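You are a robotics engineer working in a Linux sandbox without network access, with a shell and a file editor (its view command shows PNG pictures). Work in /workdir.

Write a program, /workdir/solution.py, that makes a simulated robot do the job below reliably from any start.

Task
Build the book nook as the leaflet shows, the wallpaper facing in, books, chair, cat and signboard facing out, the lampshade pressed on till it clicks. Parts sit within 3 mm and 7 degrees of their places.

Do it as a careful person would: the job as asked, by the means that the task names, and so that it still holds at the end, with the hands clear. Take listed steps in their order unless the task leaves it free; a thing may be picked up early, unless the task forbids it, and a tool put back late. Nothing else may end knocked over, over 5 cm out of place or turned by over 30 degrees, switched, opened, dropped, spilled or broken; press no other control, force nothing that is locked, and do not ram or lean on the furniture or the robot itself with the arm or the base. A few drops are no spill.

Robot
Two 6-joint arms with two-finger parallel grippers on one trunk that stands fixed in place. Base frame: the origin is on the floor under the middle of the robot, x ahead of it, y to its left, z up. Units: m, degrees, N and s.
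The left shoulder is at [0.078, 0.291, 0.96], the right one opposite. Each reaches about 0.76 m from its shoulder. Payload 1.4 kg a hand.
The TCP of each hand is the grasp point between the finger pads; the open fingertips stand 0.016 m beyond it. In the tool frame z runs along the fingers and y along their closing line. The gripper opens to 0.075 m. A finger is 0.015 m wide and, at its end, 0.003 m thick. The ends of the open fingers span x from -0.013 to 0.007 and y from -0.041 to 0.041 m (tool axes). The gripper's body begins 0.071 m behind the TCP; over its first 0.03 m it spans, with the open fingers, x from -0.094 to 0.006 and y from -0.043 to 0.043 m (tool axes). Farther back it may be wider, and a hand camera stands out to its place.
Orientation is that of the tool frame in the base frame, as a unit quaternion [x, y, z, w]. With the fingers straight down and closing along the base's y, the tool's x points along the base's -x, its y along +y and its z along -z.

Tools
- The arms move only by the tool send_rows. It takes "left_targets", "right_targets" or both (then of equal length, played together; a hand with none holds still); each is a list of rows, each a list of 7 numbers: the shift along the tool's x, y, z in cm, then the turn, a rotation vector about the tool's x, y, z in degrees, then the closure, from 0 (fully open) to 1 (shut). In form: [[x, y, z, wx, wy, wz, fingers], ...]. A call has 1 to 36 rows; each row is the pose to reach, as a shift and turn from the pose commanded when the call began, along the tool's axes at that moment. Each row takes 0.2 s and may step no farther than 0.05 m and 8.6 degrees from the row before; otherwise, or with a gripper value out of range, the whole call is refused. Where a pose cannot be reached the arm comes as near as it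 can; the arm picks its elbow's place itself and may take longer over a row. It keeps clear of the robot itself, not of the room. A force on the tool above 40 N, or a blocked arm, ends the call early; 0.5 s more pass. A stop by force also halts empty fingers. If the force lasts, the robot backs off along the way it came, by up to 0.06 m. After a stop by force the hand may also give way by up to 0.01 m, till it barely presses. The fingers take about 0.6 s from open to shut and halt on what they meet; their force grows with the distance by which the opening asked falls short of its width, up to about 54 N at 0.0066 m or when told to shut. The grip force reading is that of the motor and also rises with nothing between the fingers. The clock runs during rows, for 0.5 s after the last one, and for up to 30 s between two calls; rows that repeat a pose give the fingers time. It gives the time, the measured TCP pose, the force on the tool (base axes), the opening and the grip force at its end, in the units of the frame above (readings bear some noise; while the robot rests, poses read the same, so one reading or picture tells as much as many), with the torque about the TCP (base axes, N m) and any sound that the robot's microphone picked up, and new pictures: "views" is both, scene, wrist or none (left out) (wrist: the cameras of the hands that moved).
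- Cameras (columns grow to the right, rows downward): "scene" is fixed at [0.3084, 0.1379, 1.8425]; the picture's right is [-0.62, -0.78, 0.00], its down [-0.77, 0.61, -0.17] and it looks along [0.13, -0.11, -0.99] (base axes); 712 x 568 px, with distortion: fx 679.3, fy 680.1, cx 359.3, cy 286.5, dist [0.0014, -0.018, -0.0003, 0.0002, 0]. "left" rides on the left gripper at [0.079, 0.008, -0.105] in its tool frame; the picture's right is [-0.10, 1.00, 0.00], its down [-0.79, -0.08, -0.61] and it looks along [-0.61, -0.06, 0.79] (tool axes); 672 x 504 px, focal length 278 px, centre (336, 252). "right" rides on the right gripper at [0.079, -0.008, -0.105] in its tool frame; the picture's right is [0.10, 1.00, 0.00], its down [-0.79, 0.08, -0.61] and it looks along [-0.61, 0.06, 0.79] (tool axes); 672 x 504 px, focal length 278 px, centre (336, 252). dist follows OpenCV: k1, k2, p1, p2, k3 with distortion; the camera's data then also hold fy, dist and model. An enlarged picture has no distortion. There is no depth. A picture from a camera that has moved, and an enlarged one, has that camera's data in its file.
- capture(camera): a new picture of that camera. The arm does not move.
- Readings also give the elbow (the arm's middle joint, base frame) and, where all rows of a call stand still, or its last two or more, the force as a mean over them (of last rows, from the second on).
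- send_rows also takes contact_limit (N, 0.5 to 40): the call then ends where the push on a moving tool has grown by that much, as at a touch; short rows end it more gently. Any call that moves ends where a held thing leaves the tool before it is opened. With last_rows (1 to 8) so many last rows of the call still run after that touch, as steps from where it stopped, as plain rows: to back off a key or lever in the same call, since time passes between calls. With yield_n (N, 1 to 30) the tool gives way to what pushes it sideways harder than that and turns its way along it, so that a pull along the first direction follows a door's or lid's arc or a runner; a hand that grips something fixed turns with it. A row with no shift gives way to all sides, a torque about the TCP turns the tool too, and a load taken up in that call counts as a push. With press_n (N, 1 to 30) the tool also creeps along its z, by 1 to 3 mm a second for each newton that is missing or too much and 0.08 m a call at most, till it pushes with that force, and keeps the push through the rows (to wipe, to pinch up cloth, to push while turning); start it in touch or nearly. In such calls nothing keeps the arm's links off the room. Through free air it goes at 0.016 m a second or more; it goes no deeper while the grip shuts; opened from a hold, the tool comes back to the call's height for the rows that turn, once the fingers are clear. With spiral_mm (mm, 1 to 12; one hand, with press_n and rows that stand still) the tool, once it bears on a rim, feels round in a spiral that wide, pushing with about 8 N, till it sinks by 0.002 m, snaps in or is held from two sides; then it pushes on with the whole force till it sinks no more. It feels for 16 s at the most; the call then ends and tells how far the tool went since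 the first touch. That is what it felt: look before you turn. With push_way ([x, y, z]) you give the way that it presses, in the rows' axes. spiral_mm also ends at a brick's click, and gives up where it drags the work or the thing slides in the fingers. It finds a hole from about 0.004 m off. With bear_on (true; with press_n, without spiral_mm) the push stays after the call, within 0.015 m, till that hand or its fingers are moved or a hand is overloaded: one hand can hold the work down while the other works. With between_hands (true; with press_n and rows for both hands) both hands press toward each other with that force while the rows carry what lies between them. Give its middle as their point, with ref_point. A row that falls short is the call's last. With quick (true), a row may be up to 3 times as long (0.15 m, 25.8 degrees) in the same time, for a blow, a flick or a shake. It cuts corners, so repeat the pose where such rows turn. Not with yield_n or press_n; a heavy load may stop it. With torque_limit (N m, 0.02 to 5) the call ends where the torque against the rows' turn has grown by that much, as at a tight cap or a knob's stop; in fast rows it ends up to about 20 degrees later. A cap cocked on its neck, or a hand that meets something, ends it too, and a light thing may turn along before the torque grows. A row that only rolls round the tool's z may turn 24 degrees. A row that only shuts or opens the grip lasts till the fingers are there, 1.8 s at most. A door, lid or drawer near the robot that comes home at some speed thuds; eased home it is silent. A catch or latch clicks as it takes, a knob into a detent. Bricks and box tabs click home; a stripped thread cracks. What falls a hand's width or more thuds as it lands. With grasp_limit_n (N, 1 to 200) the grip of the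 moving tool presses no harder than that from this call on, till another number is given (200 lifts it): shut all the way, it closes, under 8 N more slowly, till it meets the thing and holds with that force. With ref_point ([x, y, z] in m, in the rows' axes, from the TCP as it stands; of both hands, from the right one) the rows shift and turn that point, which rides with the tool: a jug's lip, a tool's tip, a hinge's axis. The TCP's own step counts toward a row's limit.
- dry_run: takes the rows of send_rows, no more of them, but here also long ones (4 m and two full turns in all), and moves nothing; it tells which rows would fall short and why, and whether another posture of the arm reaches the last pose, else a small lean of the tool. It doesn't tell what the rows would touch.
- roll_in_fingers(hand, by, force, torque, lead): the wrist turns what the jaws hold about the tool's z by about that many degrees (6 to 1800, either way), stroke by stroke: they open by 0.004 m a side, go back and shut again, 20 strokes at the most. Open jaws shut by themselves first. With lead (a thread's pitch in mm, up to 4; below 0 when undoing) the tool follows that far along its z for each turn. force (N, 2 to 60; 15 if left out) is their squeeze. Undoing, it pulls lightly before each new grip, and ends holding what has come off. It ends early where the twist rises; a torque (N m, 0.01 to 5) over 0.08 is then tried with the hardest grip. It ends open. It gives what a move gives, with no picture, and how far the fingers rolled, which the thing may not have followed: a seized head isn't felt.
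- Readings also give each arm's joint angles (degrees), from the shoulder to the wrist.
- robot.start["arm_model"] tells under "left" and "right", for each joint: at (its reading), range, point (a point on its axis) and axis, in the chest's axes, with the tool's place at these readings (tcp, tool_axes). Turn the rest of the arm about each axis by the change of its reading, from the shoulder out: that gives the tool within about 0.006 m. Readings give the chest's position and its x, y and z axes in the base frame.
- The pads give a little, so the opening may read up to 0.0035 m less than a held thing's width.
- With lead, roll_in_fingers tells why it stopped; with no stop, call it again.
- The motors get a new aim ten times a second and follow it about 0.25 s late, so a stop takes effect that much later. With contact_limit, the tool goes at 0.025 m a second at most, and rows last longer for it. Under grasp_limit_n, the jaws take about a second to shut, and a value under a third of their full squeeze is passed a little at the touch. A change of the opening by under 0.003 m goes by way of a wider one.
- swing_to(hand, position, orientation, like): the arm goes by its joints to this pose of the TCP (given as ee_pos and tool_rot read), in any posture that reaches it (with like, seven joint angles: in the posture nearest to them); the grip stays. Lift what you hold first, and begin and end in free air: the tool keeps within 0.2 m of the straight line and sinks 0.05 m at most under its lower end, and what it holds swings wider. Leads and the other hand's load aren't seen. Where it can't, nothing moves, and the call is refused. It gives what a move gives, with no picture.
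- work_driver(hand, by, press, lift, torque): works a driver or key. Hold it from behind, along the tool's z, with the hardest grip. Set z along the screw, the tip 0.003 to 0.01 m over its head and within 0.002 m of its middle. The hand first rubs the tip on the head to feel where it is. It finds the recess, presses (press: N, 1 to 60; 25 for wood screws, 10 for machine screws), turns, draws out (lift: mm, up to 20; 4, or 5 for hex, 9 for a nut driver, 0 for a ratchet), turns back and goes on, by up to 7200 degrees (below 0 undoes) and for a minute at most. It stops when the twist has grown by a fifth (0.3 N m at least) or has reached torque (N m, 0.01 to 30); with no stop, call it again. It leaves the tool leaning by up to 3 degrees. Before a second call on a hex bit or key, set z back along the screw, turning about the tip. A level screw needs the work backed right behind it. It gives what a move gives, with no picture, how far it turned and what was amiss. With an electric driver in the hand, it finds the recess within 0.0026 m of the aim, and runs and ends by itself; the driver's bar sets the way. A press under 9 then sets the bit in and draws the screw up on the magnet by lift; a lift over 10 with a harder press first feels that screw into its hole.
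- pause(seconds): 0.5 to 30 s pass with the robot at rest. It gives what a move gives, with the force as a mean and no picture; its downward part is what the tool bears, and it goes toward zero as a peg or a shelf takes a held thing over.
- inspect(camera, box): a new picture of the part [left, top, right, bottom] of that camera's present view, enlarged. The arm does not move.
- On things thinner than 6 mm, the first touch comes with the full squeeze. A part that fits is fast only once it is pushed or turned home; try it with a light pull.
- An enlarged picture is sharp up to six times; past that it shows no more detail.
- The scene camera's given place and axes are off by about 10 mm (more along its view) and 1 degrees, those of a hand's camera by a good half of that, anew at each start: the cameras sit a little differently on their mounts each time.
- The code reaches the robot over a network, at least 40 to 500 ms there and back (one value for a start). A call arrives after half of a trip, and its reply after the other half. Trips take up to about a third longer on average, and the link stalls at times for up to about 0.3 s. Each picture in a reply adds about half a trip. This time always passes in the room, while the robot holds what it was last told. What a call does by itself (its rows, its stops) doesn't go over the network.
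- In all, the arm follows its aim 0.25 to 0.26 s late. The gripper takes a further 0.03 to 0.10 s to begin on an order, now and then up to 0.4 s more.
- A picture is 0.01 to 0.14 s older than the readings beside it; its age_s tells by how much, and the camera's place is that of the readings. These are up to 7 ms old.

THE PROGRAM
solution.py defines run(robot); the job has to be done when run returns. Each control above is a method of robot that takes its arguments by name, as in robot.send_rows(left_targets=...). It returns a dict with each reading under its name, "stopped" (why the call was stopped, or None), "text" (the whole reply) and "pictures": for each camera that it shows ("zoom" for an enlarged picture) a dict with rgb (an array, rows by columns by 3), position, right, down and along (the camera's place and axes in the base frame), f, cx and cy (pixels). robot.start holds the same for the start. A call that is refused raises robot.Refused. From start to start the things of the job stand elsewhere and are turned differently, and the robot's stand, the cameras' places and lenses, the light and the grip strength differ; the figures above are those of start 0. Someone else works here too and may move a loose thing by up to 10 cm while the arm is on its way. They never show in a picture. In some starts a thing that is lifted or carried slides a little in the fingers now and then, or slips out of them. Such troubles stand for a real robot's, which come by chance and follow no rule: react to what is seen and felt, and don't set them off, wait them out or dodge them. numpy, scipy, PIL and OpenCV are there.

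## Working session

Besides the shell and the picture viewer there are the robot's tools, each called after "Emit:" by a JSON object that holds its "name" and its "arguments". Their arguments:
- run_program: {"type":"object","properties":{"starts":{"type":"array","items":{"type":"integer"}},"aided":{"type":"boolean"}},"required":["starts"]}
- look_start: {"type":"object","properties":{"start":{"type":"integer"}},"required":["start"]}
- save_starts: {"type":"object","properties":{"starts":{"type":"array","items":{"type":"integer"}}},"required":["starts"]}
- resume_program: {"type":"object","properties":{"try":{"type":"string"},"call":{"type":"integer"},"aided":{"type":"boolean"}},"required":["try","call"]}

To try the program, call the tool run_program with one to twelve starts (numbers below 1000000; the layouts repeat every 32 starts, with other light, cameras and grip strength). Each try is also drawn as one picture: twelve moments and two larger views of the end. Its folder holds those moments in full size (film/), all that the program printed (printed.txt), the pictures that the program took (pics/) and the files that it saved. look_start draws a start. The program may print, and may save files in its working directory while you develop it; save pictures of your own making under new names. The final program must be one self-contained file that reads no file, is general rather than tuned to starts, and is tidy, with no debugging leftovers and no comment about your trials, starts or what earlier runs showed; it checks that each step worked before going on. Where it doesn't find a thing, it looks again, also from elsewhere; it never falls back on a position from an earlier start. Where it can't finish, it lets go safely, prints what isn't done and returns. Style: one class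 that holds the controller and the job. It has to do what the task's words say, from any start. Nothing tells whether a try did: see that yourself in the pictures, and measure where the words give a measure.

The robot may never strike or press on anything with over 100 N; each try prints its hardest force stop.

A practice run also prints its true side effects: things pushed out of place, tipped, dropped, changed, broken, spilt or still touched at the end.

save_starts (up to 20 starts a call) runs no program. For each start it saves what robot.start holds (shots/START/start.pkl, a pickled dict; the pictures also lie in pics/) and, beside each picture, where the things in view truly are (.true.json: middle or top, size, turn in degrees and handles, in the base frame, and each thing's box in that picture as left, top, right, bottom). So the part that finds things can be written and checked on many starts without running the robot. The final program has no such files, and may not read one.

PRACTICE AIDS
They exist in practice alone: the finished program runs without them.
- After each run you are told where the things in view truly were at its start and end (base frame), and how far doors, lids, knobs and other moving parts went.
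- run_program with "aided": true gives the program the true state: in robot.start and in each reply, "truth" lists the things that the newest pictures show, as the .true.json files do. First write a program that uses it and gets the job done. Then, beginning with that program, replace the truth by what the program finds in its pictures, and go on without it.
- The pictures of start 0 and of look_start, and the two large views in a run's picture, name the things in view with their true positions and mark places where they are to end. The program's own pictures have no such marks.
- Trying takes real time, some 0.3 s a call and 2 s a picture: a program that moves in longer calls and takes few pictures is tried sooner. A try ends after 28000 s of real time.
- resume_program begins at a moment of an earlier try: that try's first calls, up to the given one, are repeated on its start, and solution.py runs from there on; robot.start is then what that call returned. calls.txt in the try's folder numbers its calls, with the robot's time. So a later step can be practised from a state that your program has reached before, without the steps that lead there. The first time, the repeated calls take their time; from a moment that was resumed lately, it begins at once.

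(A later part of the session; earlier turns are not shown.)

```bash
cd /workdir; cat src/kit.py; cat exp/dbg.py
```

```text
# ---------------------------------------------------------------- the kit, in mm; the front of a part is its -y

TABLE_Z = 0.74
PLY, SLOT, TAB, PEG, BOARD, SHELF, WALL = 4.9, 5.4, 9.0, 4.5, 15.0, 30.0, 120.0
MAT, OAK, BIRCH, CHAR, CUT = (125, 150, 120), (210, 155, 87), (215, 175, 118), (38, 30, 22), (85, 65, 50)
BRASS, WALNUT, OCHRE, BLACK = (115, 95, 25), (82, 60, 43), (160, 115, 42), (30, 30, 30)
FLOOR_PEGS = [(-56, 43), (-20, 43), (56, 42), (10, 14), (30, 14), (-28, -8), (20, -28)]


def peg(x, y, z, paint=(190, 150, 100)):
    return lathe([(2.5, z), (2.5, z + 2.4), (1.9, z + 3.8), (0.8, z + PEG)], paint, (x, y), 12)


def coat(ground, axis, side, *areas, rest=None):
    """Paint with convex areas of other colours on the faces that look to this side of an axis."""
    def paint(points, normals):
        colour = np.tile(np.array(ground, float), (len(points), 1))
        flat = np.delete(points, axis, axis=1)
        for line, shade in areas:
            way, to = np.diff(line, axis=0), flat[:, None] - line[:-1]
            colour[(way[:, 0] * to[..., 1] >= way[:, 1] * to[..., 0]).all(1)] = shade
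        away = normals[:, axis] * side < 0.5
        colour[away] = ground if rest is None else rest(normals[away])
        return colour
    return paint


def plywood(ground=(150, 115, 70), *areas):
    return coat(ground, 1, -1, *areas, rest=lambda n: np.where(n[:, 1:2] > 0.5, (150, 115, 70), CUT))


def plate(outline, paint):
    return Solid([(x, y, z) for x, z in outline for y in (-PLY / 2, PLY / 2)], paint)


def mirrored(outline):
    return [(side * x, z) for x, z in outline for side in (-1, 1)]


def tab(x, width, z=0.0, length=-TAB):
    end = z + length
    half = [(width / 2, z), (width / 2, end - math.copysign(1.3, length)), (width / 2 - 1.3, end)]
    return plate(np.array(mirrored(half)) + (x, 0), plywood())


def rounded(width, low, high, radius):
    corners = ((1, high - radius), (-1, high - radius), (-1, low + radius), (1, low + radius))
    line = [(side * (width / 2 - radius) + radius * math.cos(a), z + radius * math.sin(a))
            for k, (side, z) in enumerate(corners) for a in (k + np.arange(5) / 4) * math.pi / 2]
    return np.array(line + line[:1])


def cushion(xs, ys, zs, radius=3.1):
    a = np.radians([0, 30, 60, 90])
    ways = np.array([(math.cos(u) * math.cos(v), math.sin(u) * math.cos(v), math.sin(v)) for u in a for v in a])
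    return Solid(np.concatenate([(x, y, z) + radius * (ways - 1) * (i, j, k) for x, i in zip(xs, (-1, 1))
                                 for y, j in zip(ys, (-1, 1)) for z, k in zip(zs, (-1, 1))]), OCHRE)


def tube(path, radius, paint):
    ball = radius * unit(np.array([way for way in np.ndindex(3, 3, 3) if way != (1, 1, 1)]) - 1.0)
    return [Solid(np.r_[ball + (a[0], 0, a[1]), ball + (b[0], 0, b[1])], paint) for a, b in zip(path, path[1:])]


def board(length, width, colour, areas=(), pegs=()):
    """A floor plate or rack: a dark cut edge over a paler base."""
    xs, ys = (-length / 2, length / 2), (-width / 2, width / 2)
    top = box(xs, ys, (-10, 0), coat(colour, 2, 1, *areas, rest=lambda n: CHAR))
    solids = [top, box(xs, ys, (-BOARD, -10), UNKNOWN, False)] + [peg(x, y, 0) for x, y in pegs]
    return Shape(solids, *([marks([line for line, _ in areas], 2, 0, 1)] if areas else []))


def floor_shape():
    red = (187, 76, 61)
    rug = [(ellipse(7, -10, 46 - inset, 36 - inset), colour) for inset, colour in
           ((0, red), (4.1, (245, 220, 160)), (5.8, red), (9.5, (85, 105, 105)), (12.4, red))]
    slots = [(x, 60, 20.9, SLOT) for x in (-40, 40)] + [(x, y, SLOT, 20.9) for x in (-75, 75) for y in (-35, 35)]
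    slots += [(-50, -46, 16.9, SLOT), (20, -60, 12.9, SLOT), (56, -60, 12.9, SLOT)]
    return board(170, 140, OAK, rug + [(rectangle(*slot), CHAR) for slot in slots], FLOOR_PEGS)


def shelf_shape(colour, pegs):
    books = rectangle(0, 17.05, 51, 19.9)
    case = box((-28, 28), (-9.95, 9.95), (0, SHELF), coat(colour, 1, -1, (books, UNKNOWN)))
    return Shape([case] + [peg(x, 0, SHELF) for x in pegs], marks([books], 1, -9.95, -1))


def turned(colour, *profiles, top=None, sides=24):
    return Shape([lathe(profile, colour, sides=sides) for profile in profiles] + ([top] if top else []))


def chair_shape():
    return Shape([box((-18.1, 18.1), (-15, 15), (0, 5.5), (60, 42, 30)), cushion((-17, 17), (8.2, 16.1), (5.5, 42)),
                  cushion((-12.1, 12.1), (-16, 9.2), (5.5, 16)), cushion((-19.1, -12.1), (-15, 12.3), (5.5, 25.2)),
                  cushion((12.1, 19.1), (-15, 12.3), (5.5, 25.2))])


def plant_shape():
    return Shape([lathe([(6.75, 0), (8.4, 11.2), (7.5, 11.9)], (105, 60, 38)),
                  lathe([(6, 12), (8.3, 15.6), (8.3, 19.1), (7.2, 21.2), (3.5, 24.3)], (80, 120, 60), sides=16)])


def teapot_shape():
    china = (185, 188, 172)
    belly = lathe([(6.8, 0), (8.45, 5), (8, 9.9), (5, 13.5), (2, 16.1)], china)
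    return Shape([belly] + tube([(-7, 4), (-11.8, 5), (-11.8, 11), (-6, 12)], 1, china)
                 + tube([(7, 5), (11, 7), (12.7, 12.2)], 1.3, china))


def wall_shape(width, tabs, paper, frame, inner, top_tabs=(-45, 45)):
    areas = [(rectangle(0, 17, width + 2, 36), (65, 45, 25)), frame, inner]
    solids = [plate(rectangle(0, 60, width, 120), plywood(paper, *areas))]
    solids += [tab(x, 20) for x in (-tabs, tabs)] + [tab(x, 14, 120, 8) for x in top_tabs]
    return Shape(solids, marks([[(-width / 2, 35), (width / 2, 35)], frame[0], inner[0]], 1, -PLY / 2, -1))


def sign_shape():
    ink, lines = (38, 32, 42), [rounded(96 - 2 * inset, inset, 26 - inset, 4.2 - inset / 2) for inset in (1.45, 2.5)]
    face = plate(rounded(96, 0, 26, 4.2), plywood(ink, (lines[0], (130, 110, 70)), (lines[1], ink)))
    return Shape([face, tab(0, 30)], marks(lines, 1, -PLY / 2, -1))


def railing_shape():
    paint = plywood((125, 102, 65))
    bars = [(0, 2.6, 56, 5.2), (0, 23.6, 56, 5)] + [(x, 13.15, 5, 15.9) for x in (-13, 0, 13)]
    bars += [(x, 13.15, 4.5, 15.9) for x in (-25.75, 25.75)]
    return Shape([plate(rectangle(*bar), paint) for bar in bars] + [tab(x, 12) for x in (-18, 18)])


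def cat_shape():
    belly = np.maximum(ellipse(0, 8, 5.1, 9), (-9, 0))
    paint = plywood((150, 92, 35), (belly, (150, 138, 112)))
    body = mirrored([(11.9, 0), (13.5, 8.2), (12.9, 13.9), (10.5, 20), (6.2, 24.5)])
    head = mirrored([(6.2, 24.5), (8.3, 27), (8.9, 29.8), (8.2, 35.9), (3.2, 37.3)])
    ears = [[(8.2 * side, 35.9), (8 * side, 41.9), (3.2 * side, 37.3)] for side in (-1, 1)]
    return Shape([plate(outline, paint) for outline in [body, head] + ears] + [tab(0, 16)],
                 marks([belly[np.r_[-10:0, 1:43]]], 1, -PLY / 2, -1))


def beam_shape():
    slots = [rectangle(x, 0, 5.5, 15.2) for x in (-75, 75)] + [rectangle(0, 0, 31, 5.5)]
    paint = coat((125, 90, 70), 2, 1, *[(slot, UNKNOWN) for slot in slots], rest=lambda n: (60, 42, 32))
    return Shape([box((-85, 85), (-12, 12), (0, 8.8), paint)], marks(slots, 2, 8.8, 1))


def leaflet_shape():
    card = [(x, y + back, z) for x in (-210, 210) for y, z in ((0, 0), (148.5, 257.2)) for back in (0, 2)]
    prop = [(x, y, z) for x in (-208, 208) for y, z in ((5, 0), (175, 0), (150, 250))]
    return Shape([Solid(card, (215, 215, 195)), Solid(prop, UNKNOWN, False)])


PAD, TIP = np.array([-1.5, 0, 11]) * MM, np.array([3.5, 0, 15.5]) * MM
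FINGER_END = np.array([[6.5, 0, 16], [-6, 0, 16]]) * MM
LEANS = (-22.5, -15, -7.5, 0, 7.5, 15, 22.5, 30, 37.5, 43, 47, 50, 53)
DETOUR = 7.0
ALONG, ACROSS, AROUND = (0, 180), (90, 270), range(0, 360, 15)
LIFT = (np.eye(4), shift(z=28 * MM))


def slanted(side, across, height, slant, swing=0.0):
    """A plate off its seat toward one side and leaning that way, with the ends of its tabs at this place."""
    return (shift(0, side * across * MM, (height - TAB) * MM) @ turn(2, swing * RAD) @ turn(0, -side * slant * RAD)
            @ shift(z=TAB * MM))


def grips(point, width, headings=AROUND, skews=(0,), pad=PAD, extra=0.0, lowest=1.5):
    """Ways to take a part at a point where it is this wide. A skewed hand turns the part as it shuts."""
    return [SimpleNamespace(point=np.array(point) * MM, width=width * MM, heading=heading, skew=skew, pad=pad,
                            cost=extra, lowest=min(lowest, point[2]) * MM) for heading in headings for skew in skews]


def peg_grips():
    pairs = [(np.array(a), np.array(b)) for a, b in itertools.combinations(FLOOR_PEGS, 2) if 30 < math.dist(a, b) < 55]
    return [grip for a, b in pairs for grip in grips((*(a + b) / 2, 0), math.dist(a, b) + 5,
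            math.atan2(*(b - a)[::-1]) / RAD + np.array(ACROSS), pad=TIP, extra=np.linalg.norm(a + b) / 80)]


class Kind:
    """A thing of the kit: its shape, the hand's poses to hold it, and its seat (x, y, z, turn) on the floor plate.

    Symmetry is how many of its turns look the same, 0 for a round part. Depth is how far it sinks into its seat.
    Holds of one family leave the part in the hand in the same way.
    """

    def __init__(self, name, shape, ways=(), seat=(0, 0, 0, 0), on=(), symmetry=1, depth=PEG):
        self.name, self.shape, self.on, self.symmetry, self.depth = name, shape, on, symmetry, depth * MM
        self.seat = upright(*np.array(seat[:3]) * MM, seat[3] * RAD)
        self.turns = np.array([turn(2, a * RAD) for a in range(0, 360, 360 // symmetry if symmetry else 15)])
        self.cloud, self.outward = shape_cloud(shape), 1 if name.endswith("wall") else -1
        self.way_in = LIFT + ((slanted(self.outward, 4, 9, 8.5),) if depth == TAB else ())
        self.grips, holds, families, spans, costs = [], [], [], [], []
        for grip, lean in itertools.product(ways, LEANS):
            hold = tool_pose(grip.point, (grip.heading + grip.skew) * RAD, lean * RAD) @ shift(*-grip.pad)
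            hold[2, 3] += max(0, grip.lowest - apply(hold, FINGER_END)[:, 2].min())
            self.grips.append(grip)
            holds.append(hold)
            costs.append(grip.cost + ((lean - 12) / 25) ** 2)
            families.append((*grip.point, grip.width, lean, grip.heading % (360 / symmetry) if symmetry else 0))
            x, y, z = apply(inv(hold), self.cloud).T
            between = (x < 10 * MM) & (x > 0.9 * np.minimum(z, 0) - 24 * MM)
            spans.append(round(2 * np.abs(y[between]).max(), 3) if grip.skew else grip.width)
        self.holds, self.spans, self.costs = np.array(holds), np.array(spans), np.array(costs)
        self.skews = np.array([abs(grip.skew) / 8 for grip in self.grips])
        self.square = self.skews == 0
        self.coarse = self.square & np.array([grip.heading % 30 != 15 for grip in self.grips], bool)
        self.families = np.unique(np.array(families), axis=0, return_inverse=True)[1].ravel() if ways else None

    def by_family(self, costs):
        """The least of the holds' costs in each family, along the last axis."""
        order = np.argsort(self.families, kind="stable")
        return np.minimum.reduceat(costs[..., order], np.flatnonzero(np.diff(self.families[order], prepend=-1)), -1)


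def kit():
    """The leaflet, the two racks, the floor plate and then the parts in the leaflet's order."""
    skews = (0, -13, 13, -26, 26)
    shelf = grips((0, 0, 21), 20, ALONG, skews) + grips((0, 0, 21), 56, ACROSS, skews, extra=0.3)
    chair = grips((0, 0, 17), 38.2, ACROSS, skews) + grips((0, 0, 12), 32, ALONG, skews, extra=1)
    wall = [grip for x in (0, -25, 25) for grip in grips((x, 0, 107), PLY, ALONG, extra=abs(x) / 50)]
    lamp = turned(BRASS, [(9.8, 0), (9.8, 5.4), (4.45, 9)], [(4.45, 9), (4.45, 29.7)],
                  [(4.45, 29.7), (5.95, 34), (5.95, 47.5), (4.45, 52)], [(4.45, 52), (4.45, 62)],
                  top=peg(0, 0, 62, BRASS))
    shade = turned((205, 185, 135), [(13.7, 0), (13.3, 5), (9.2, 19.1)], sides=32)
    stool = turned((52, 98, 90), [(9.1, 0), (10.5, 12), (8, 15)])
    leg = turned(WALNUT, [(9.9, 0), (9.9, 5.6), (4.45, 9.1)], [(4.45, 9.1), (4.45, 11.3)],
                 [(4.45, 11.3), (6.5, 13.7), (6.5, 24)], top=peg(0, 0, 24))
    disc = turned((195, 155, 100), [(16.2, 0), (17, 8.6)], top=peg(0, 0, 8.6), sides=32)
    window = wall_shape(144, 40, (125, 115, 85), (rectangle(33, 77, 46, 62), (40, 30, 22)),
                        (rectangle(33, 77, 40.4, 56.4), (80, 100, 115)), ())
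    picture = wall_shape(125, 35, (35, 70, 45), (rectangle(-6.5, 78.8, 40, 42.5), (130, 85, 30)),
                         (rectangle(-6.5, 78.8, 34.6, 37.1), (130, 120, 95)))
    clock = wall_shape(125, 35, (115, 48, 36), (ellipse(0, 82, 16, 16), (45, 35, 25)),
                       (ellipse(0, 82, 13.6, 13.6), (170, 170, 145)))
    beam, side_walls = (beam_shape(), grips((0, 0, 7), 24, ALONG, lowest=3.2)), ("picture wall", "clock wall")
    teapot = grips((0, 0, 9), 16.9, [heading for heading in AROUND if not 50 < heading % 180 < 130])
    return [
        Kind("leaflet", leaflet_shape()),
        Kind("wall rack", board(160, 120, BIRCH)),
        Kind("small rack", board(260, 50, BIRCH)),
        Kind("floor", floor_shape(), peg_grips()),
        Kind("red shelf", shelf_shape((130, 52, 45), (-18, 18)), shelf, (-38, 43, 0, 0)),
        Kind("green shelf", shelf_shape((52, 92, 56), (-18, 18)), shelf, (-38, 43, SHELF, 0), ["red shelf"]),
        Kind("blue shelf", shelf_shape((48, 66, 102), (0,)), shelf, (-38, 43, 2 * SHELF, 0), ["green shelf"]),
        Kind("pot plant", plant_shape(), grips((0, 0, 13), 17), (-38, 43, 3 * SHELF, 0), ["blue shelf"], 0),
        Kind("lamp stand", lamp, grips((0, 0, 40), 11.9), (56, 42, 0, 0), symmetry=0),
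        Kind("lampshade", shade, grips((0, 0, 6), 27), (56, 42, 62, 0), ["lamp stand"], 0),
        Kind("armchair", chair_shape(), chair, (20, 14, 0, 0)),
        Kind("footstool", stool, grips((0, 0, 11), 21), (20, -28, 0, 0), symmetry=0),
        Kind("table leg", leg, grips((0, 0, 19), 13), (-28, -8, 0, 0), symmetry=0),
        Kind("table disc", disc, grips((0, 0, 7), 34), (-28, -8, 24, 0), ["table leg"], 0),
        Kind("teapot", teapot_shape(), teapot, (-28, -8, 32.6, 0), ["table disc"]),
        Kind("railing", railing_shape(), grips((0, 0, 18), PLY, ALONG), (38, -60, 0, 0), depth=TAB),
        Kind("cat", cat_shape(), grips((0, 0, 24), PLY, ALONG), (-50, -46, 0, 0), depth=TAB),
        Kind("window wall", window, wall, (0, 60, 0, 0), depth=TAB),
        Kind("picture wall", picture, wall, (-75, 0, 0, 90), depth=TAB),
        Kind("clock wall", clock, wall + grips((0, 0, 107), PLY, ALONG, skews[1:], extra=2 * DETOUR), (75, 0, 0, -90), depth=TAB),
        Kind("back beam", *beam, (0, 45, 120, 0), side_walls, 2, 8),
        Kind("front beam", *beam, (0, -45, 120, 0), side_walls, 2, 8),
        Kind("signboard", sign_shape(), grips((0, 0, 16), PLY, ALONG), (0, -45, 128.8, 0), ["front beam"], depth=TAB),
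    ]


RACKED = {"clock wall": ("wall rack", 0, -42), "picture wall": ("wall rack", 0, 0), "window wall": ("wall rack", 0, 42),
          "signboard": ("small rack", -70, 0), "railing": ("small rack", 35.5, 0), "cat": ("small rack", 107.5, 0)}
BACKDROP = Body(Shape([box((-200, 1400), (-1000, 1200), (600, 660), MAT, False)]), np.eye(4))
ROBOT_STAND = Body(Shape([box((-100, 175), (-430, 430), (700, 850), UNKNOWN, False)]
                         + [lathe([(102, 850), (102, 1250)], UNKNOWN, (60, y), 12, False) for y in (-300, 300)]), np.eye(4))

import time, pickle, sys; SENDS=open('sends.pkl','wb')
LOG=open('log.txt','w'); FITS=open('fits.pkl','wb')
SC=np.array([1e3,1e3,1e3,1/RAD,1/RAD,1/RAD]); J=[None]
def log(*a):
    LOG.write(' '.join(np.array2string(x,precision=1 if np.abs(x).max()>.5 else 2,suppress_small=True,max_line_width=200) if isinstance(x,np.ndarray) else f'{x:.3g}' if isinstance(x,float) else str(x) for x in a)+'\n'); LOG.flush()
NPIC=[0]; NCALL=[0]
CLOCK=[0]; LAST=[None]
def clock(job=None): return round(CLOCK[0])
class Counted:
    def __init__(s,r): s.r=r; s.start=r.start; s.Refused=r.Refused
    def __getattr__(s,n):
        def f(**k):
            NCALL[0]+=1; r=getattr(s.r,n)(**k); s.last=r
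            if 'clock' in r and n!='inspect': CLOCK[0]=r['clock']; LAST[0]=r
            extra=[l for l in r.get('text','').split('\n') if not l.startswith(('left_','right_','left joints','right joints','chest','clock','stops so far','picture','zoom','Picture'))and l.strip()]
            if n!='inspect' and (extra or r.get('stopped')): log('      call',NCALL[0],r.get('stopped'),str(extra)[:300])
            return r
        return f
def patch(name):
    def deco(f):
        old=getattr(BookNook,name); setattr(BookNook,name,lambda *a,**k:f(old,*a,**k))
    return deco
@patch('__init__')
def _(old,self,robot): J[0]=self; old(self,Counted(robot))
@patch('picture')
def _(old,self,eye,*a,**k):
    v=old(self,eye,*a,**k); NPIC[0]+=1; v.n=NPIC[0]; v.call=NCALL[0]; v.drawn={}; return v
def draw(view,name,f):
    if f.count>12:
        view.drawn[name]=visible_edges(view,[Body(b.shape,f.motion@b.pose) for b in f.bodies],f.others,900)[1]
    im=(255*(view.rgb[:,:,::-1]/255)**0.75).astype(np.uint8)
    for i,px in enumerate(view.drawn.values()):
        for u in np.round(px).astype(int): im[u[1],u[0]]=[(255,255,0),(255,0,255),(0,255,255),(0,255,0)][i%4]
    cv2.imwrite(f'p{view.n:03d}.jpg',im,[1,88])
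@patch('fit')
def _(old,self,eye,view,thing,*a,**k):
    t=time.process_time(); f=old(self,eye,view,thing,*a,**k)
    log(f'      fit p{view.n} {eye.side[0]} {thing.name} {f.support:.2f} n{f.count} d',f.vector*SC,'sd',np.sqrt(np.diag(f.covariance))*SC,f'{time.process_time()-t:.1f}s')
    if thing.name not in view.drawn: draw(view,thing.name,f)
    return f
@patch('accept')
def _(old,self,eye,view,thing,f):
    draw(view,thing.name,f); old(self,eye,view,thing,f)
    pickle.dump(dict(n=view.n,call=view.call,name=thing.name,eye=getattr(eye,'side','scene'),cam=eye.camera,pose=thing.pose,held=isinstance(thing.parent,Arm),support=f.support,balance=view.balance,
       hand=(eye.pose,eye.gap) if isinstance(eye,Arm) else None,others=[(b.name,b.pose) for b in f.others if b.name]),FITS); FITS.flush()
def told(name,show):
    @patch(name)
    def _(old,self,*a,**k):
        log(f'{"  "*DEPTH[0]}> {name}',*show(*a),f't{clock()} c{NCALL[0]} cpu{time.process_time():.0f}'); DEPTH[0]+=1
        try: return old(self,*a,**k)
        finally: DEPTH[0]-=1
DEPTH=[0]
def xyz(T): return np.r_[T[:3,3]*1e3,yaw_of(T)/RAD]
for n_,s_ in dict(survey=lambda:(),review=lambda:(),calibrate=lambda a:(a.side,),examine=lambda p:(p.name,),explore=lambda m,v:([t.name for t in m],),
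    take=lambda a,t,k:(a.side,t.name,'lean',LEANS[k%len(LEANS)],'head',t.kind.grips[k].heading,'skew',t.kind.grips[k].skew,xyz(t.pose)),
    mount=lambda a,p:(p.name,'gap',a.gap*1e3,'in hand',to_vector(inv(turn(1,math.pi))@p.relative)*SC),set_down=lambda a,s,c:(xyz(s[0]),len(s)),slide=lambda b,h,g:(b.name,xyz(b.pose),xyz(g)),let_go=lambda a,p:(),right=lambda w:(w.leaning*1e3,),put_back=lambda a,p:(p.name,)).items(): told(n_,s_)
@patch('recognise')
def _(old,self,eye,view,thing,at):
    r=old(self,eye,view,thing,at); log('    recognise',thing.name,float(r[0]),xyz(r[1])); return r
def miss(job,part):
    M=inv(job.seat(part))@part.pose; M=M@min(part.kind.turns,key=lambda T:abs(yaw_of(M@T))); return to_vector(M)*SC
@patch('look')
def _(old,self,arm,part):
    before=miss(self,part); r=old(self,arm,part); log('    look',f'p{NPIC[0]}',part.name,'before',before,'after',miss(self,part),'' if r else 'UNSEEN'); return r
@patch('watch')
def _(old,self,part):
    before=miss(self,part); old(self,part); log('    WATCH',f'p{NPIC[0]}',part.name,'before',before,'after',miss(self,part))
_books=books_in_front
def books_in_front(view,shelf):
    side = np.sign(apply(inv(shelf), view.eye)[1])
    points = np.stack(np.meshgrid(np.linspace(-22, 22, 60), side * 9.95, np.linspace(10, 22, 7)), -1)[0] * MM
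    level = logs(view.sample(view.project(apply(shelf, points))))
    log('    books p%d'%view.n,float(np.median(np.abs(level[3:] - level[:-3]).mean((0, 2)))),side); return _books(view,shelf)
def save(job,name):
    S=dict(b=(job.belief.blocks,job.belief.mean,job.belief.covariance),n=NPIC[0],calls=NCALL[0],
      things={n:(getattr(t.parent,'name',getattr(t.parent,'side',None)),t.local,t.seated) for n,t in job.things.items()},
      arms=[dict({k:v for k,v in vars(a).items() if k not in('robot','belief','reply','lens','load')},load=a.load.name if a.load else None) for a in job.arms],
      scene=(job.scene.lens.given,job.scene.balance),extra={k:v for k,v in vars(job).items() if k not in('robot','belief','arms','scene','things','floor','parts','rack','lost','ghosts')},
      layout=dict(mat=job.mat,poses={t.name:t.pose for t in job.things.values() if t.known}))
    pickle.dump(S,open(name,'wb'))
def load(job,name):
    S=pickle.load(open(name,'rb')); job.belief.blocks,job.belief.mean,job.belief.covariance=S['b']; NPIC[0]=S['n']; NCALL[0]=S['calls']; par=dict(job.things,**{a.side:a for a in job.arms})
    for n,(p,l,s) in S['things'].items(): t=job.things[n]; t.parent=par.get(p); t.local=l; t.seated=s
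    for a,d in zip(job.arms,S['arms']): vars(a).update(d); a.load=job.things.get(a.load)
    job.scene.lens.given,job.scene.balance=S['scene']; vars(job).update(S['extra'])
@patch('step')
def _(old,self):
    save(self,f's{NCALL[0]:04d}.pkl'); return old(self)
def calib(job):
    for arm in job.arms:
        b=job.belief[arm.side+' joints']; log(arm.side,'offsets',b[:6]/RAD,'sag',b[6:9]*100,'backlash',b[9:12]/RAD,'eye',job.belief[arm.side+' eye']*SC,'lag',arm.lag/RAD,'fric',arm.friction/RAD)
@patch('send')
def _(old,job,self,aims,*a,**k):
    q0,a0,lag,fr=self.angles,self.solve(self.aim)[0],self.lag,self.friction
    try: old(job,self,aims,*a,**k)
    finally:
        pickle.dump(dict(side=self.side,call=NCALL[0],q0=q0,a0=a0,aims=self.solve(np.array(aims))[0],q=self.angles,lag=lag,fr=fr,load=getattr(self.load,'name',None),by=sys._getframe(3).f_code.co_name,F=LAST[0][self.side+'_force'],coarse=self.own_angles(LAST[0][self.side+'_joint angles']),gap=self.gap),SENDS); SENDS.flush()
_tr=Trouble.__init__
def _t(self,text,lost=None): log('!! TROUBLE',text,f't{clock()} c{NCALL[0]} p{NPIC[0]}'); _tr(self,text,lost)
Trouble.__init__=_t
@patch('get_to_know')
def _(old,self):
    old(self); log('get_to_know ok'); calib(self); save(self,'end.pkl')
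@patch('approve')
def _(old,self,arm,part):
    try: old(self,arm,part)
    finally:
        if part.known: log('    APPROVE',f'p{NPIC[0]}',part.name,part.seated,miss(self,part))
_run=run
def run(robot):
    import traceback
    try: _run(robot)
    except Exception: log('Traceback',traceback.format_exc()[-700:]); print(traceback.format_exc()[-80:])
    job=J[0]; save(job,'last.pkl'); log('END',f't{clock()} c{NCALL[0]} p{NPIC[0]} cpu{time.process_time():.0f}',[p.name for p in job.parts if not p.seated]); print('seated',sum(p.seated for p in job.parts))
```

```bash
cd /workdir; cat tmp/l.sh tmp/st.py; grep -n "" runs/027_start37/printed.txt | tail -45 | cut -c1-220
```

```text
#!/bin/bash
# log lines around pictures: tmp/l.sh RUN START P1 P2
awk -v a=$3 -v b=$4 '{if(match($0,/(fit|look) p[0-9]+/)){split(substr($0,RSTART,RLENGTH),x," p");p=x[2]+0} if(p>=a&&p<=b)print}' /workdir/runs/$1_start$2/log.txt | sed 's/^ *//; s/  */ /g; s/\[ /[/g' | cut -c1-${5:-150}
# load a saved state into a dry job
exec(open('/workdir/tmp/dry.py').read().split("if __name__")[0])
def state(f,n=0):
    job=Dry(Kin(n)); job.pics=0; job.line=[]
    S=pickle.load(open(f,'rb')); job.belief.blocks,job.belief.mean,job.belief.covariance=S['b']; par=dict(job.things,**{a.side:a for a in job.arms})
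    for n,(p,l,s) in S['things'].items(): t=job.things[n]; t.parent=par.get(p); t.local=l; t.seated=s
    for a,d in zip(job.arms,S['arms']): vars(a).update(d); a.load=job.things.get(a.load); a.friction=a.friction*0; a.lag=a.lag*0
    job.scene.lens.given,job.scene.balance=S['scene']; vars(job).update(S['extra']); return job
def top(job,out='/workdir/tmp/a.png'):
    im=np.full((650,1200,3),255,np.uint8); P=lambda p:np.int32(np.c_[(0.7-p[:,1])*1000,(0.85-p[:,0])*1000])
    cv2.polylines(im,[P(job.mat)],True,(0,160,0))
    for t in job.things.values():
        if t.known: o=P(footprint(t.body)); cv2.polylines(im,[o],True,(0,0,0)); cv2.putText(im,t.name[:9],tuple(o.mean(0).astype(int)),0,.35,(0,0,200))
    cv2.imwrite(out,im); return im
1:Trouble: the blue shelf is not where it was
2:Trouble: the floor is not where it was
3:Trouble: the red shelf cannot be found
4:imensions (has 0, gufunc core with signature (n?,k),(k,m?)->(n?,m?) requires 1)
5:
6:seated 6
```

```bash
cd /workdir; grep -v " fit " runs/027_start37/log.txt | sed 's/^ *//; s/  */ /g; s/\[ /[/g' | cut -c1-190 | sed -n '20,200p' | grep -n "" | tail -75
```

```text
107:recognise pot plant 0.342 [506.6 83.4 740. -0. ]
108:recognise pot plant 0.505 [610.4 57.2 740. -0. ]
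109:recognise pot plant 0.389 [503.8 89.5 740. 0. ]
110:> explore ['blue shelf', 'green shelf', 'red shelf', 'lampshade', 'pot plant', 'lamp stand'] t646 c310 cpu168
111:recognise blue shelf 0.586 [540.3 63.2 740. -102. ]
112:recognise blue shelf 0.497 [540.9 65.9 740. -102. ]
113:recognise green shelf 0.419 [489.4 65.4 740. -98.1]
114:recognise lampshade 0.721 [514. 0.9 740. -0. ]
115:recognise lampshade 0.598 [506.9 3.5 740. 0. ]
116:recognise pot plant 0.395 [501.2 83.6 740. 0. ]
117:recognise pot plant 0.437 [493.5 83.7 740. 0. ]
118:recognise pot plant 0.335 [492.8 38.2 740. 0. ]
119:recognise blue shelf 0.511 [568.5 50.4 740. -100.8]
120:recognise lampshade 0.538 [532. -3.2 740. -0. ]
121:recognise lampshade 0.515 [514.5 1.8 740. -0. ]
122:recognise lampshade 0.714 [760.9 201.3 740. -0. ]
123:recognise pot plant 0.878 [613.4 55.7 740. 0. ]
124:recognise pot plant 0.812 [615.7 55.2 740. -0. ]
125:recognise pot plant 0.41 [507. 78.9 740. -0. ]
126:recognise blue shelf 0.455 [540.8 92.7 740. 156. ]
127:recognise blue shelf 0.362 [560.5 97.6 740. -133.5]
128:recognise blue shelf 0.681 [549.2 80. 740. -102.2]
129:recognise green shelf 0.557 [493.2 92.7 740. -168.1]
130:recognise green shelf 0.48 [508.9 80.4 740. -102.6]
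131:recognise green shelf 0.556 [502.7 65.1 740. -80.1]
132:recognise lampshade 0.771 [507. 3.4 740. 0. ]
133:recognise lampshade 0.691 [506.9 3.2 740. 0. ]
134:recognise lampshade 0.754 [506.5 4.2 740. -0. ]
135:recognise green shelf 0.455 [740.8 182.7 740. -100.5]
136:recognise red shelf 0.439 [740.4 180.4 740. -100.7]
137:recognise lampshade 0.539 [761.9 200.9 740. -0. ]
138:recognise lampshade 0.493 [804.4 202.2 740. 0. ]
139:recognise lampshade 0.401 [816.5 202.6 740. -0. ]
140:recognise blue shelf 0.78 [550. 58. 740. -101.8]
141:recognise blue shelf 0.704 [565.5 55.6 740. -101.4]
142:recognise blue shelf 0.601 [564.3 49.3 740. -101.5]
143:recognise green shelf 0.577 [499.9 57. 740. -80. ]
144:recognise green shelf 0.547 [499.6 59.5 740. -79.5]
145:recognise lampshade 0.54 [510.6 1.6 740. 0. ]
146:recognise lampshade 0.422 [787.5 201.2 740. 0. ]
147:recognise lampshade 0.505 [768.6 199.3 740. -0. ]
148:recognise blue shelf 0.579 [548.3 90. 740. -102. ]
149:recognise blue shelf 0.536 [543.2 74.8 740. -101.9]
150:recognise blue shelf 0.679 [545.3 74.9 740. -101.9]
151:recognise green shelf 0.445 [495.1 71.3 740. -80.1]
152:recognise green shelf 0.576 [493.7 83.1 740. -81.2]
153:recognise green shelf 0.463 [485.6 81.5 740. -161.6]
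154:recognise lampshade 0.755 [509.3 3.6 740. 0. ]
155:recognise lampshade 0.782 [509.1 3.6 740. 0. ]
156:recognise lampshade 0.398 [834.3 190.2 740. -0. ]
157:recognise blue shelf 0.737 [550.2 59.6 740. -101.4]
158:recognise blue shelf 0.624 [544.1 60.2 740. -101.4]
159:recognise blue shelf 0.646 [549.5 60.7 740. -101.5]
160:recognise green shelf 0.635 [499.9 60.4 740. -79. ]
161:recognise green shelf 0.544 [494.9 60.2 740. -79.4]
162:recognise green shelf 0.543 [499.1 58.3 740. -79.7]
163:recognise lampshade 0.606 [518.4 -0.6 740. -0. ]
164:recognise lampshade 0.718 [756.6 201.7 740. -0. ]
165:recognise lampshade 0.564 [801.4 210.3 740. -0. ]
166:!! TROUBLE the red shelf cannot be found t733 c381 p199
167:> review t741 c382 cpu203
168:Traceback one in group], NEARBY)
169:^^^^^^^^
170:File "solution.py", line 758, in body
171:return Body(self.shape, self.pose, self.name)
172:^^^^^^^^^
173:File "solution.py", line 754, in pose
174:return self.parent.pose @ self.relative if self.parent else self.relative
175:^^^^^^^^^^^^^
176:File "solution.py", line 750, in relative
177:return self.local @ from_vector(self.belief[self.name])
178:~~~~~~~~~~~^~~~~~~~~~~~~~~~~~~~~~~~~~~~~~~~~~~~~
179:ValueError: matmul: Input operand 0 does not have enough dimensions (has 0, gufunc core with signature (n?,k),(k,m?)->(n?,m?) requires 1)
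180:
181:END t748 c384 p200 cpu203 ['armchair', 'footstool', 'table leg', 'table disc', 'teapot', 'railing', 'cat', 'window wall', 'picture wall', 'clock wall', 'back beam', 'front beam', 'signboard'
```

```bash
cd /workdir; grep -v " fit \|recognise" runs/027_start37/log.txt | sed 's/^ *//; s/  */ /g; s/\[ /[/g' | cut -c1-170 | sed -n '5,75p'; tmp/l.sh 027 37 115 122 170
```

```text
> explore [] t128 c51 cpu55
get_to_know ok
left offsets [1.1 -0. -1.2 -1. 1.8 -0.1] sag [1.4 1.4 3. ] backlash [-0.17 0.07 -0.01] eye [1.2 -0.2 -2.6 -0.3 0.1 0.2] lag [0.11 -0. -0.02 0.01 -0. 0.09] fric [0.3 0.6 0
right offsets [0.7 0.1 -0.8 -2.5 1.6 -4.3] sag [0.2 1.2 1.4] backlash [-0.1 0.03 -0.07] eye [8. -3.6 7.9 -0.4 -0.1 -0.7] lag [-0.01 0.05 -0.13 -0.01 0.04 0.01] fric [0.3 
> examine armchair t128 c51 cpu55
> examine blue shelf t137 c53 cpu57
!! TROUBLE the blue shelf is not where it was t146 c55 p35
> review t148 c56 cpu58
> explore [] t156 c59 cpu63
> examine blue shelf t156 c59 cpu63
books p38 0.389 1
> examine green shelf t170 c62 cpu65
books p39 0.286 -1
> examine red shelf t177 c64 cpu66
books p40 0.0124 1
> examine teapot t184 c66 cpu67
> take left front beam lean 15 head 180 skew 0 [412.1 31.4 740. 91.3] t192 c68 cpu92
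> set_down [550. 400. 740. 0.] 5 t238 c77 cpu93
> let_go t249 c81 cpu94
> take right back beam lean 7.5 head 0 skew 0 [354. -20. 740. 81.5] t251 c84 cpu95
> set_down [430. -380. 740. 0.] 5 t274 c93 cpu97
> let_go t283 c97 cpu97
> slide floor [519.9 30.1 755.1 -88.9] [390. 20. 755.2 -88.9] t286 c100 cpu97
> take left floor lean 15 head 67.4 skew 0 [519.9 30.1 755.1 -88.9] t286 c100 cpu98
> let_go t328 c124 cpu102
> take right red shelf lean 15 head 180 skew 0 [366.8 -194.1 739.9 151.1] t331 c127 cpu104
> mount red shelf gap 19.2 in hand [-4.5 -0.6 -30.9 -23.8 -1.2 -178.1] t352 c135 cpu105
look p63 red shelf before [-0. -0.9 23.7 0.9 2.1 0. ] after [3.7 -1.1 21.4 1. 1.6 -0. ] UNSEEN
WATCH p64 red shelf before [3.7 -1.1 21.4 1. 1.6 -0. ] after [2.8 -1.1 20.8 0.8 2.2 -0.2]
look p65 red shelf before [0.6 -1.9 13.2 1. 1. 0. ] after [1.2 -3.2 12. 1.1 0.8 -0.1] UNSEEN
look p66 red shelf before [0.3 1.3 9.9 1.4 0.9 -0.3] after [0.5 -0.7 8.7 1.4 0.7 -0.3] UNSEEN
look p67 red shelf before [-1.8 1.3 3.1 0.2 0.1 0.3] after [-0.6 0.7 2.8 0.3 -0.1 0.2] 
look p68 red shelf before [-0. -1.7 6.6 0.8 0.7 0.2] after [1.8 -2.6 5.3 0.7 0.5 0. ] 
look p69 red shelf before [0.1 0.2 8.6 1. 0.9 -0. ] after [0.8 -1. 8. 1. 0.8 0. ] UNSEEN
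look p70 red shelf before [-1. 0.3 0.8 0.1 0.3 0.1] after [0.29 -0.2 -0.11 0.2 0.06 -0. ] 
> let_go t395 c157 cpu115
APPROVE p71 red shelf True [0.23 -0.2 0.01 -0.05 -0.05 0.15]
> take right green shelf lean 22.5 head 180 skew 0 [545.4 -112.5 740. -141.3] t399 c160 cpu115
> mount green shelf gap 19.2 in hand [-5.2 -0.2 -30.3 -35.1 0. -176.1] t410 c167 cpu116
look p75 green shelf before [0.7 0.8 20.6 0.4 2.5 -0.2] after [1.9 -0. 20.2 0.3 2.2 -0.3] 
look p76 green shelf before [-0. -0.5 7.9 0.9 1.1 -0. ] after [0.2 -1.7 8. 1.1 1. -0.2] 
look p77 green shelf before [-0.8 -0.5 1.4 0.1 -0.2 0.2] after [1.1 -0.6 0.5 0.2 -0.4 0.1] 
> let_go t421 c174 cpu120
APPROVE p78 green shelf True [0.43 -0.31 -0.02 0.03 -0.38 -0.11]
> take right blue shelf lean 47 head 90 skew 0 [601.9 -164.3 739.8 -4.3] t425 c177 cpu121
> mount blue shelf gap 55 in hand [-14.2 -0.1 -26.6 -36. 36.5 -84.4] t438 c185 cpu122
look p82 blue shelf before [2.8 -0.4 16.2 2.3 -0.3 0.4] after [3.8 -3. 13.7 1.9 -0.8 0.7] 
look p83 blue shelf before [1.6 0. 7.3 1. 1. -0.2] after [1.7 -0.7 7.3 0.6 1. -0.2] 
look p84 blue shelf before [1.9 -1.4 7.6 1. 1.1 0.1] after [2.6 -2.7 5.8 0.7 0.8 0. ] 
look p85 blue shelf before [1.5 0.1 8.4 1.1 1. -0.3] after [2.3 -1.6 6.6 0.6 0.6 -0. ] 
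look p86 blue shelf before [-0.7 0.7 1.8 -0.2 -0. 0. ] after [-0.34 -0.41 0.07 -0.41 -0.1 0.09] 
> let_go t460 c198 cpu128
APPROVE p87 blue shelf True [-0.28 -0.1 -0. -0.12 0.03 0.09]
> take right pot plant lean 47 head 15 skew 0 [703.6 -384.5 740. 0. ] t464 c201 cpu128
> mount pot plant gap 16 in hand [-8.1 -0.6 -19.1 -6.7 47.4 -14.1] t479 c209 cpu129
look p91 pot plant before [-2.2 1.8 23.6 3.4 2.7 -0.2] after [-1.2 0.3 23.6 3.3 2.4 -0.2] UNSEEN
WATCH p92 pot plant before [-1.2 0.3 23.6 3.3 2.4 -0.2] after [-1.9 1. 22.1 3.3 2.2 -0.3]
look p93 pot plant before [0.8 -0.8 7.5 1.2 1.3 -0.1] after [1.3 -1.1 8.4 1.2 1.1 -0.1] UNSEEN
look p94 pot plant before [1. -0.1 -0.6 -0.1 -0.1 -0. ] after [1.1 -1.3 -1. -0.1 -0.3 -0. ] UNSEEN
> let_go t507 c219 cpu134
APPROVE p95 pot plant True [0.1 -0.2 0.05 0.16 0.14 0. ]
> take right lamp stand lean 43 head 45 skew 0 [665.8 -275. 740. 0.1] t512 c222 cpu135
> mount lamp stand gap 10.4 in hand [-27.4 0.1 -39.9 -16.7 41.5 -42.9] t525 c230 cpu136
look p99 lamp stand before [-2.1 2.9 25.7 -1.7 -0.5 0. ] after [-1.5 1. 25.5 -2.1 -0.7 -0. ] 
look p100 lamp stand before [1.3 -0.7 6.2 -1.1 -1.2 0.2] after [1.9 -1.6 6.5 -1.4 -1.5 0.1] 
look p101 lamp stand before [0.8 -0.6 7.9 -1.2 -0.7 -0.1] after [0.5 -1.6 8.2 -1.3 -0.8 -0.2] 
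look p102 lamp stand before [-0.5 0.9 0. 0.3 0. 0.2] after [0.06 0.48 -0.01 0.21 -0.17 -0.02] 
> let_go t541 c240 cpu139
APPROVE p103 lamp stand True [0.06 0.39 0.01 -0.2 -0.07 -0. ]
> take right lampshade lean 7.5 head 300 skew 0 [455. -96.1 739.9 -0.2] t545 c243 cpu140
> mount lampshade gap 24.3 in hand [1.4 -0.2 -19. 4.7 6.3 59.6] t556 c250 cpu141
fit p115 r armchair 0.90 n226 d [-0.3 0.2 -1. 0.4 0.3 0.1] sd [1.2 1.1 1. 1.1 0.9 0.9] 0.1s
> set_down [520. -260. 740. 0.] 5 t602 c276 cpu154
fit p116 r armchair 0.94 n237 d [-0.04 -0.21 -0.26 0.11 0.01 -0.03] sd [0.18 0.37 0.35 0.33 0.31 0.28] 0.1s
> let_go t611 c280 cpu155
fit p117 r armchair 0.97 n246 d [-0.4 -0.9 -2.3 0. 0.3 0.1] sd [2.4 2.5 1.1 0.2 0.2 2. ] 0.1s
> take right armchair lean 50 head 90 skew 0 [519.2 -260.6 739.9 0. ] t614 c283 cpu155
fit p118 r armchair 0.96 n317 d [-3.3 2.6 -1.6 0. 0.6 -0.1] sd [1.4 1.6 1.1 0.2 0.3 0.4] 0.1s
fit p119 r armchair 0.86 n312 d [-1.6 2.1 -0.5 0.1 0.3 0. ] sd [1.1 0.9 1.1 0.1 0.2 0.2] 0.1s
fit p120 r armchair 0.80 n298 d [0.1 0.6 -1.5 0.2 0.3 0.2] sd [1.3 1. 1. 1.1 0.9 0.9] 0.1s
> mount armchair gap 36.9 in hand [-12.9 -0.1 -23.1 -38.5 39.1 -83.7] t629 c291 cpu156
fit p121 r floor 0.29 n515 d [-1.8 1.8 3.9 0.4 0.5 -0.1] sd [1.3 1.2 1.2 0.2 0.2 0.2] 0.2s
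fit p121 r floor 0.47 n506 d [-3.3 19.9 0.8 0.1 0.1 -0.4] sd [4.2 4.2 1.2 0.2 0.2 2. ] 0.2s
fit p121 r floor 0.47 n510 d [-3.4 20. 0.7 0.1 0.1 -0.5] sd [20. 20. 1.2 0.2 0.2 6. ] 0.4s
!! TROUBLE the floor is not where it was t635 c293 p121
> review t638 c294 cpu157
```

```bash
cd /workdir; cat tmp/p.py | head -20; grep -v " fit \|recognise" runs/027_start37/log.txt | sed 's/^ *//; s/  */ /g; s/\[ /[/g' | cut -c1-170 | sed -n '75,92p'; python3 tmp/p.py 027 37/111 37/112 37/117 37/120 37/121 37/122
```

```text
# montage of overlay pictures: python3 tmp/p.py RUN 33/168 36/48 ...
import sys,cv2,numpy as np
run=sys.argv[1]; ims=[]
for a in sys.argv[2:]:
    s,n=a.split('/'); im=cv2.resize(cv2.imread(f'/workdir/runs/{run}_start{s}/p{int(n):03d}.jpg'),(560,420),interpolation=cv2.INTER_AREA); cv2.putText(im,a,(4,16),0,.55,(0,255,255),2); ims.append(im)
c=3 if len(ims)>4 or len(ims)==3 else 2
while len(ims)%c: ims.append(0*ims[0])
cv2.imwrite('/workdir/tmp/a.png',np.vstack([np.hstack(ims[i:i+c]) for i in range(0,len(ims),c)]))
> mount lampshade gap 24.3 in hand [1.4 -0.2 -19. 4.7 6.3 59.6] t556 c250 cpu141
look p107 lampshade before [-1.6 1.3 22. -3.5 -1. -0.2] after [-2.5 2.4 21.8 -3.8 -1. -0.5] 
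look p108 lampshade before [-1.4 -0.1 9.3 -1.3 -0.9 0.1] after [-1.9 -0.7 9.1 -1.6 -0.9 0.2] 
look p109 lampshade before [-1.8 1. 9. -1.4 -0.8 -0.1] after [-2. 0.5 8.9 -1.5 -0.9 -0. ] 
look p110 lampshade before [-0.6 -0.5 10. -1.4 -0.7 -0. ] after [-0.3 -0.7 9.9 -1.7 -0.9 0. ] 
look p111 lampshade before [-0.4 0.5 2. 0. 0.1 0. ] after [-0.7 0.3 2.2 -0.2 0.1 -0.1] 
call 264 None ['heard: snap']
> let_go t581 c265 cpu146
APPROVE p112 lampshade True [-0.36 0.16 -0.05 -0.31 -0.15 0. ]
> take right armchair lean 15 head 270 skew 0 [566.2 -341.2 739.8 113.4] t584 c268 cpu154
> set_down [520. -260. 740. 0.] 5 t602 c276 cpu154
> let_go t611 c280 cpu155
> take right armchair lean 50 head 90 skew 0 [519.2 -260.6 739.9 0. ] t614 c283 cpu155
> mount armchair gap 36.9 in hand [-12.9 -0.1 -23.1 -38.5 39.1 -83.7] t629 c291 cpu156
!! TROUBLE the floor is not where it was t635 c293 p121
> review t638 c294 cpu157
> explore ['blue shelf', 'green shelf', 'red shelf', 'lampshade', 'pot plant', 'lamp stand'] t646 c310 cpu168
!! TROUBLE the red shelf cannot be found t733 c381 p199[ WARN:0@0.061] global loadsave.cpp:275 findDecoder imread_('/workdir/runs/027_start37/p122.jpg'): can't open/read file: check file path/integrity
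Traceback (most recent call last):
  File "/workdir/tmp/p.py", line 5, in <module>
    s,n=a.split('/'); im=cv2.resize(cv2.imread(f'/workdir/runs/{run}_start{s}/p{int(n):03d}.jpg'),(560,420),interpolation=cv2.INTER_AREA); cv2.putText(im,a,(4,16),0,.55,(0,255,255),2); ims.append(im)
                         ~~~~~~~~~~^^^^^^^^^^^^^^^^^^^^^^^^^^^^^^^^^^^^^^^^^^^^^^^^^^^^^^^^^^^^^^^^^^^^^^^^^^^^^^^^^^^^^^^^^^^^^^^^^^^^^^
cv2.error: OpenCV(4.12.0) /io/opencv/modules/imgproc/src/resize.cpp:4208: error: (-215:Assertion failed) !ssize.empty() in function 'resize'
```

View /workdir/tmp/a.png

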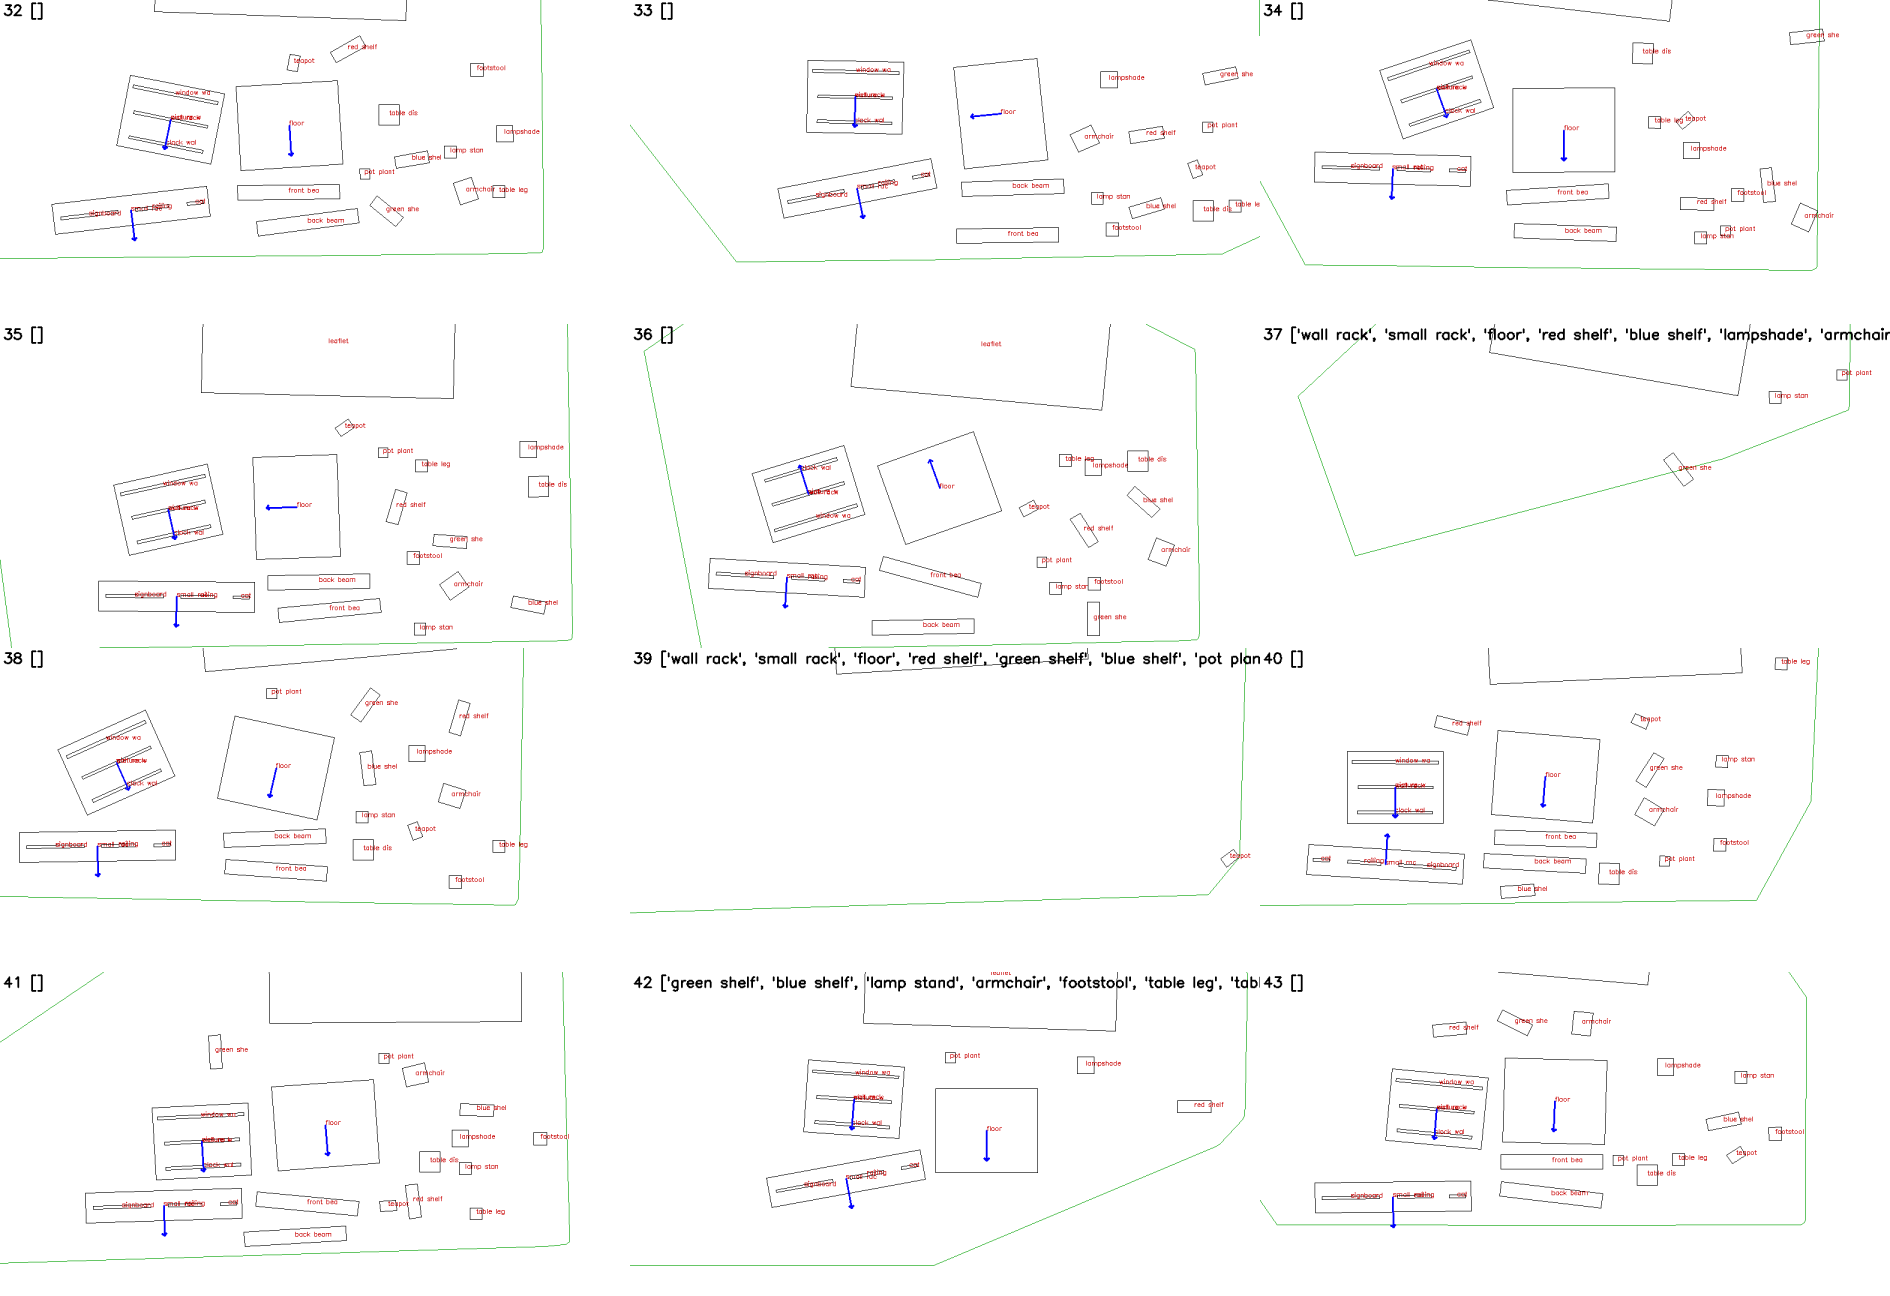

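```bash
cd /workdir; ls runs/027_start37/p1[12]*.jpg | tr '\n' ' '; python3 tmp/p.py 027 37/112 37/120 37/121 37/123
```

```text
runs/027_start37/p110.jpg runs/027_start37/p111.jpg runs/027_start37/p112.jpg runs/027_start37/p113.jpg runs/027_start37/p114.jpg runs/027_start37/p115.jpg runs/027_start37/p116.jpg runs/027_start37/p117.jpg runs/027_start37/p118.jpg runs/027_start37/p119.jpg runs/027_start37/p120.jpg runs/027_start37/p121.jpg runs/027_start37/p123.jpg runs/027_start37/p124.jpg runs/027_start37/p125.jpg runs/027_start37/p126.jpg runs/027_start37/p127.jpg runs/027_start37/p128.jpg runs/027_start37/p129.jpg 
```

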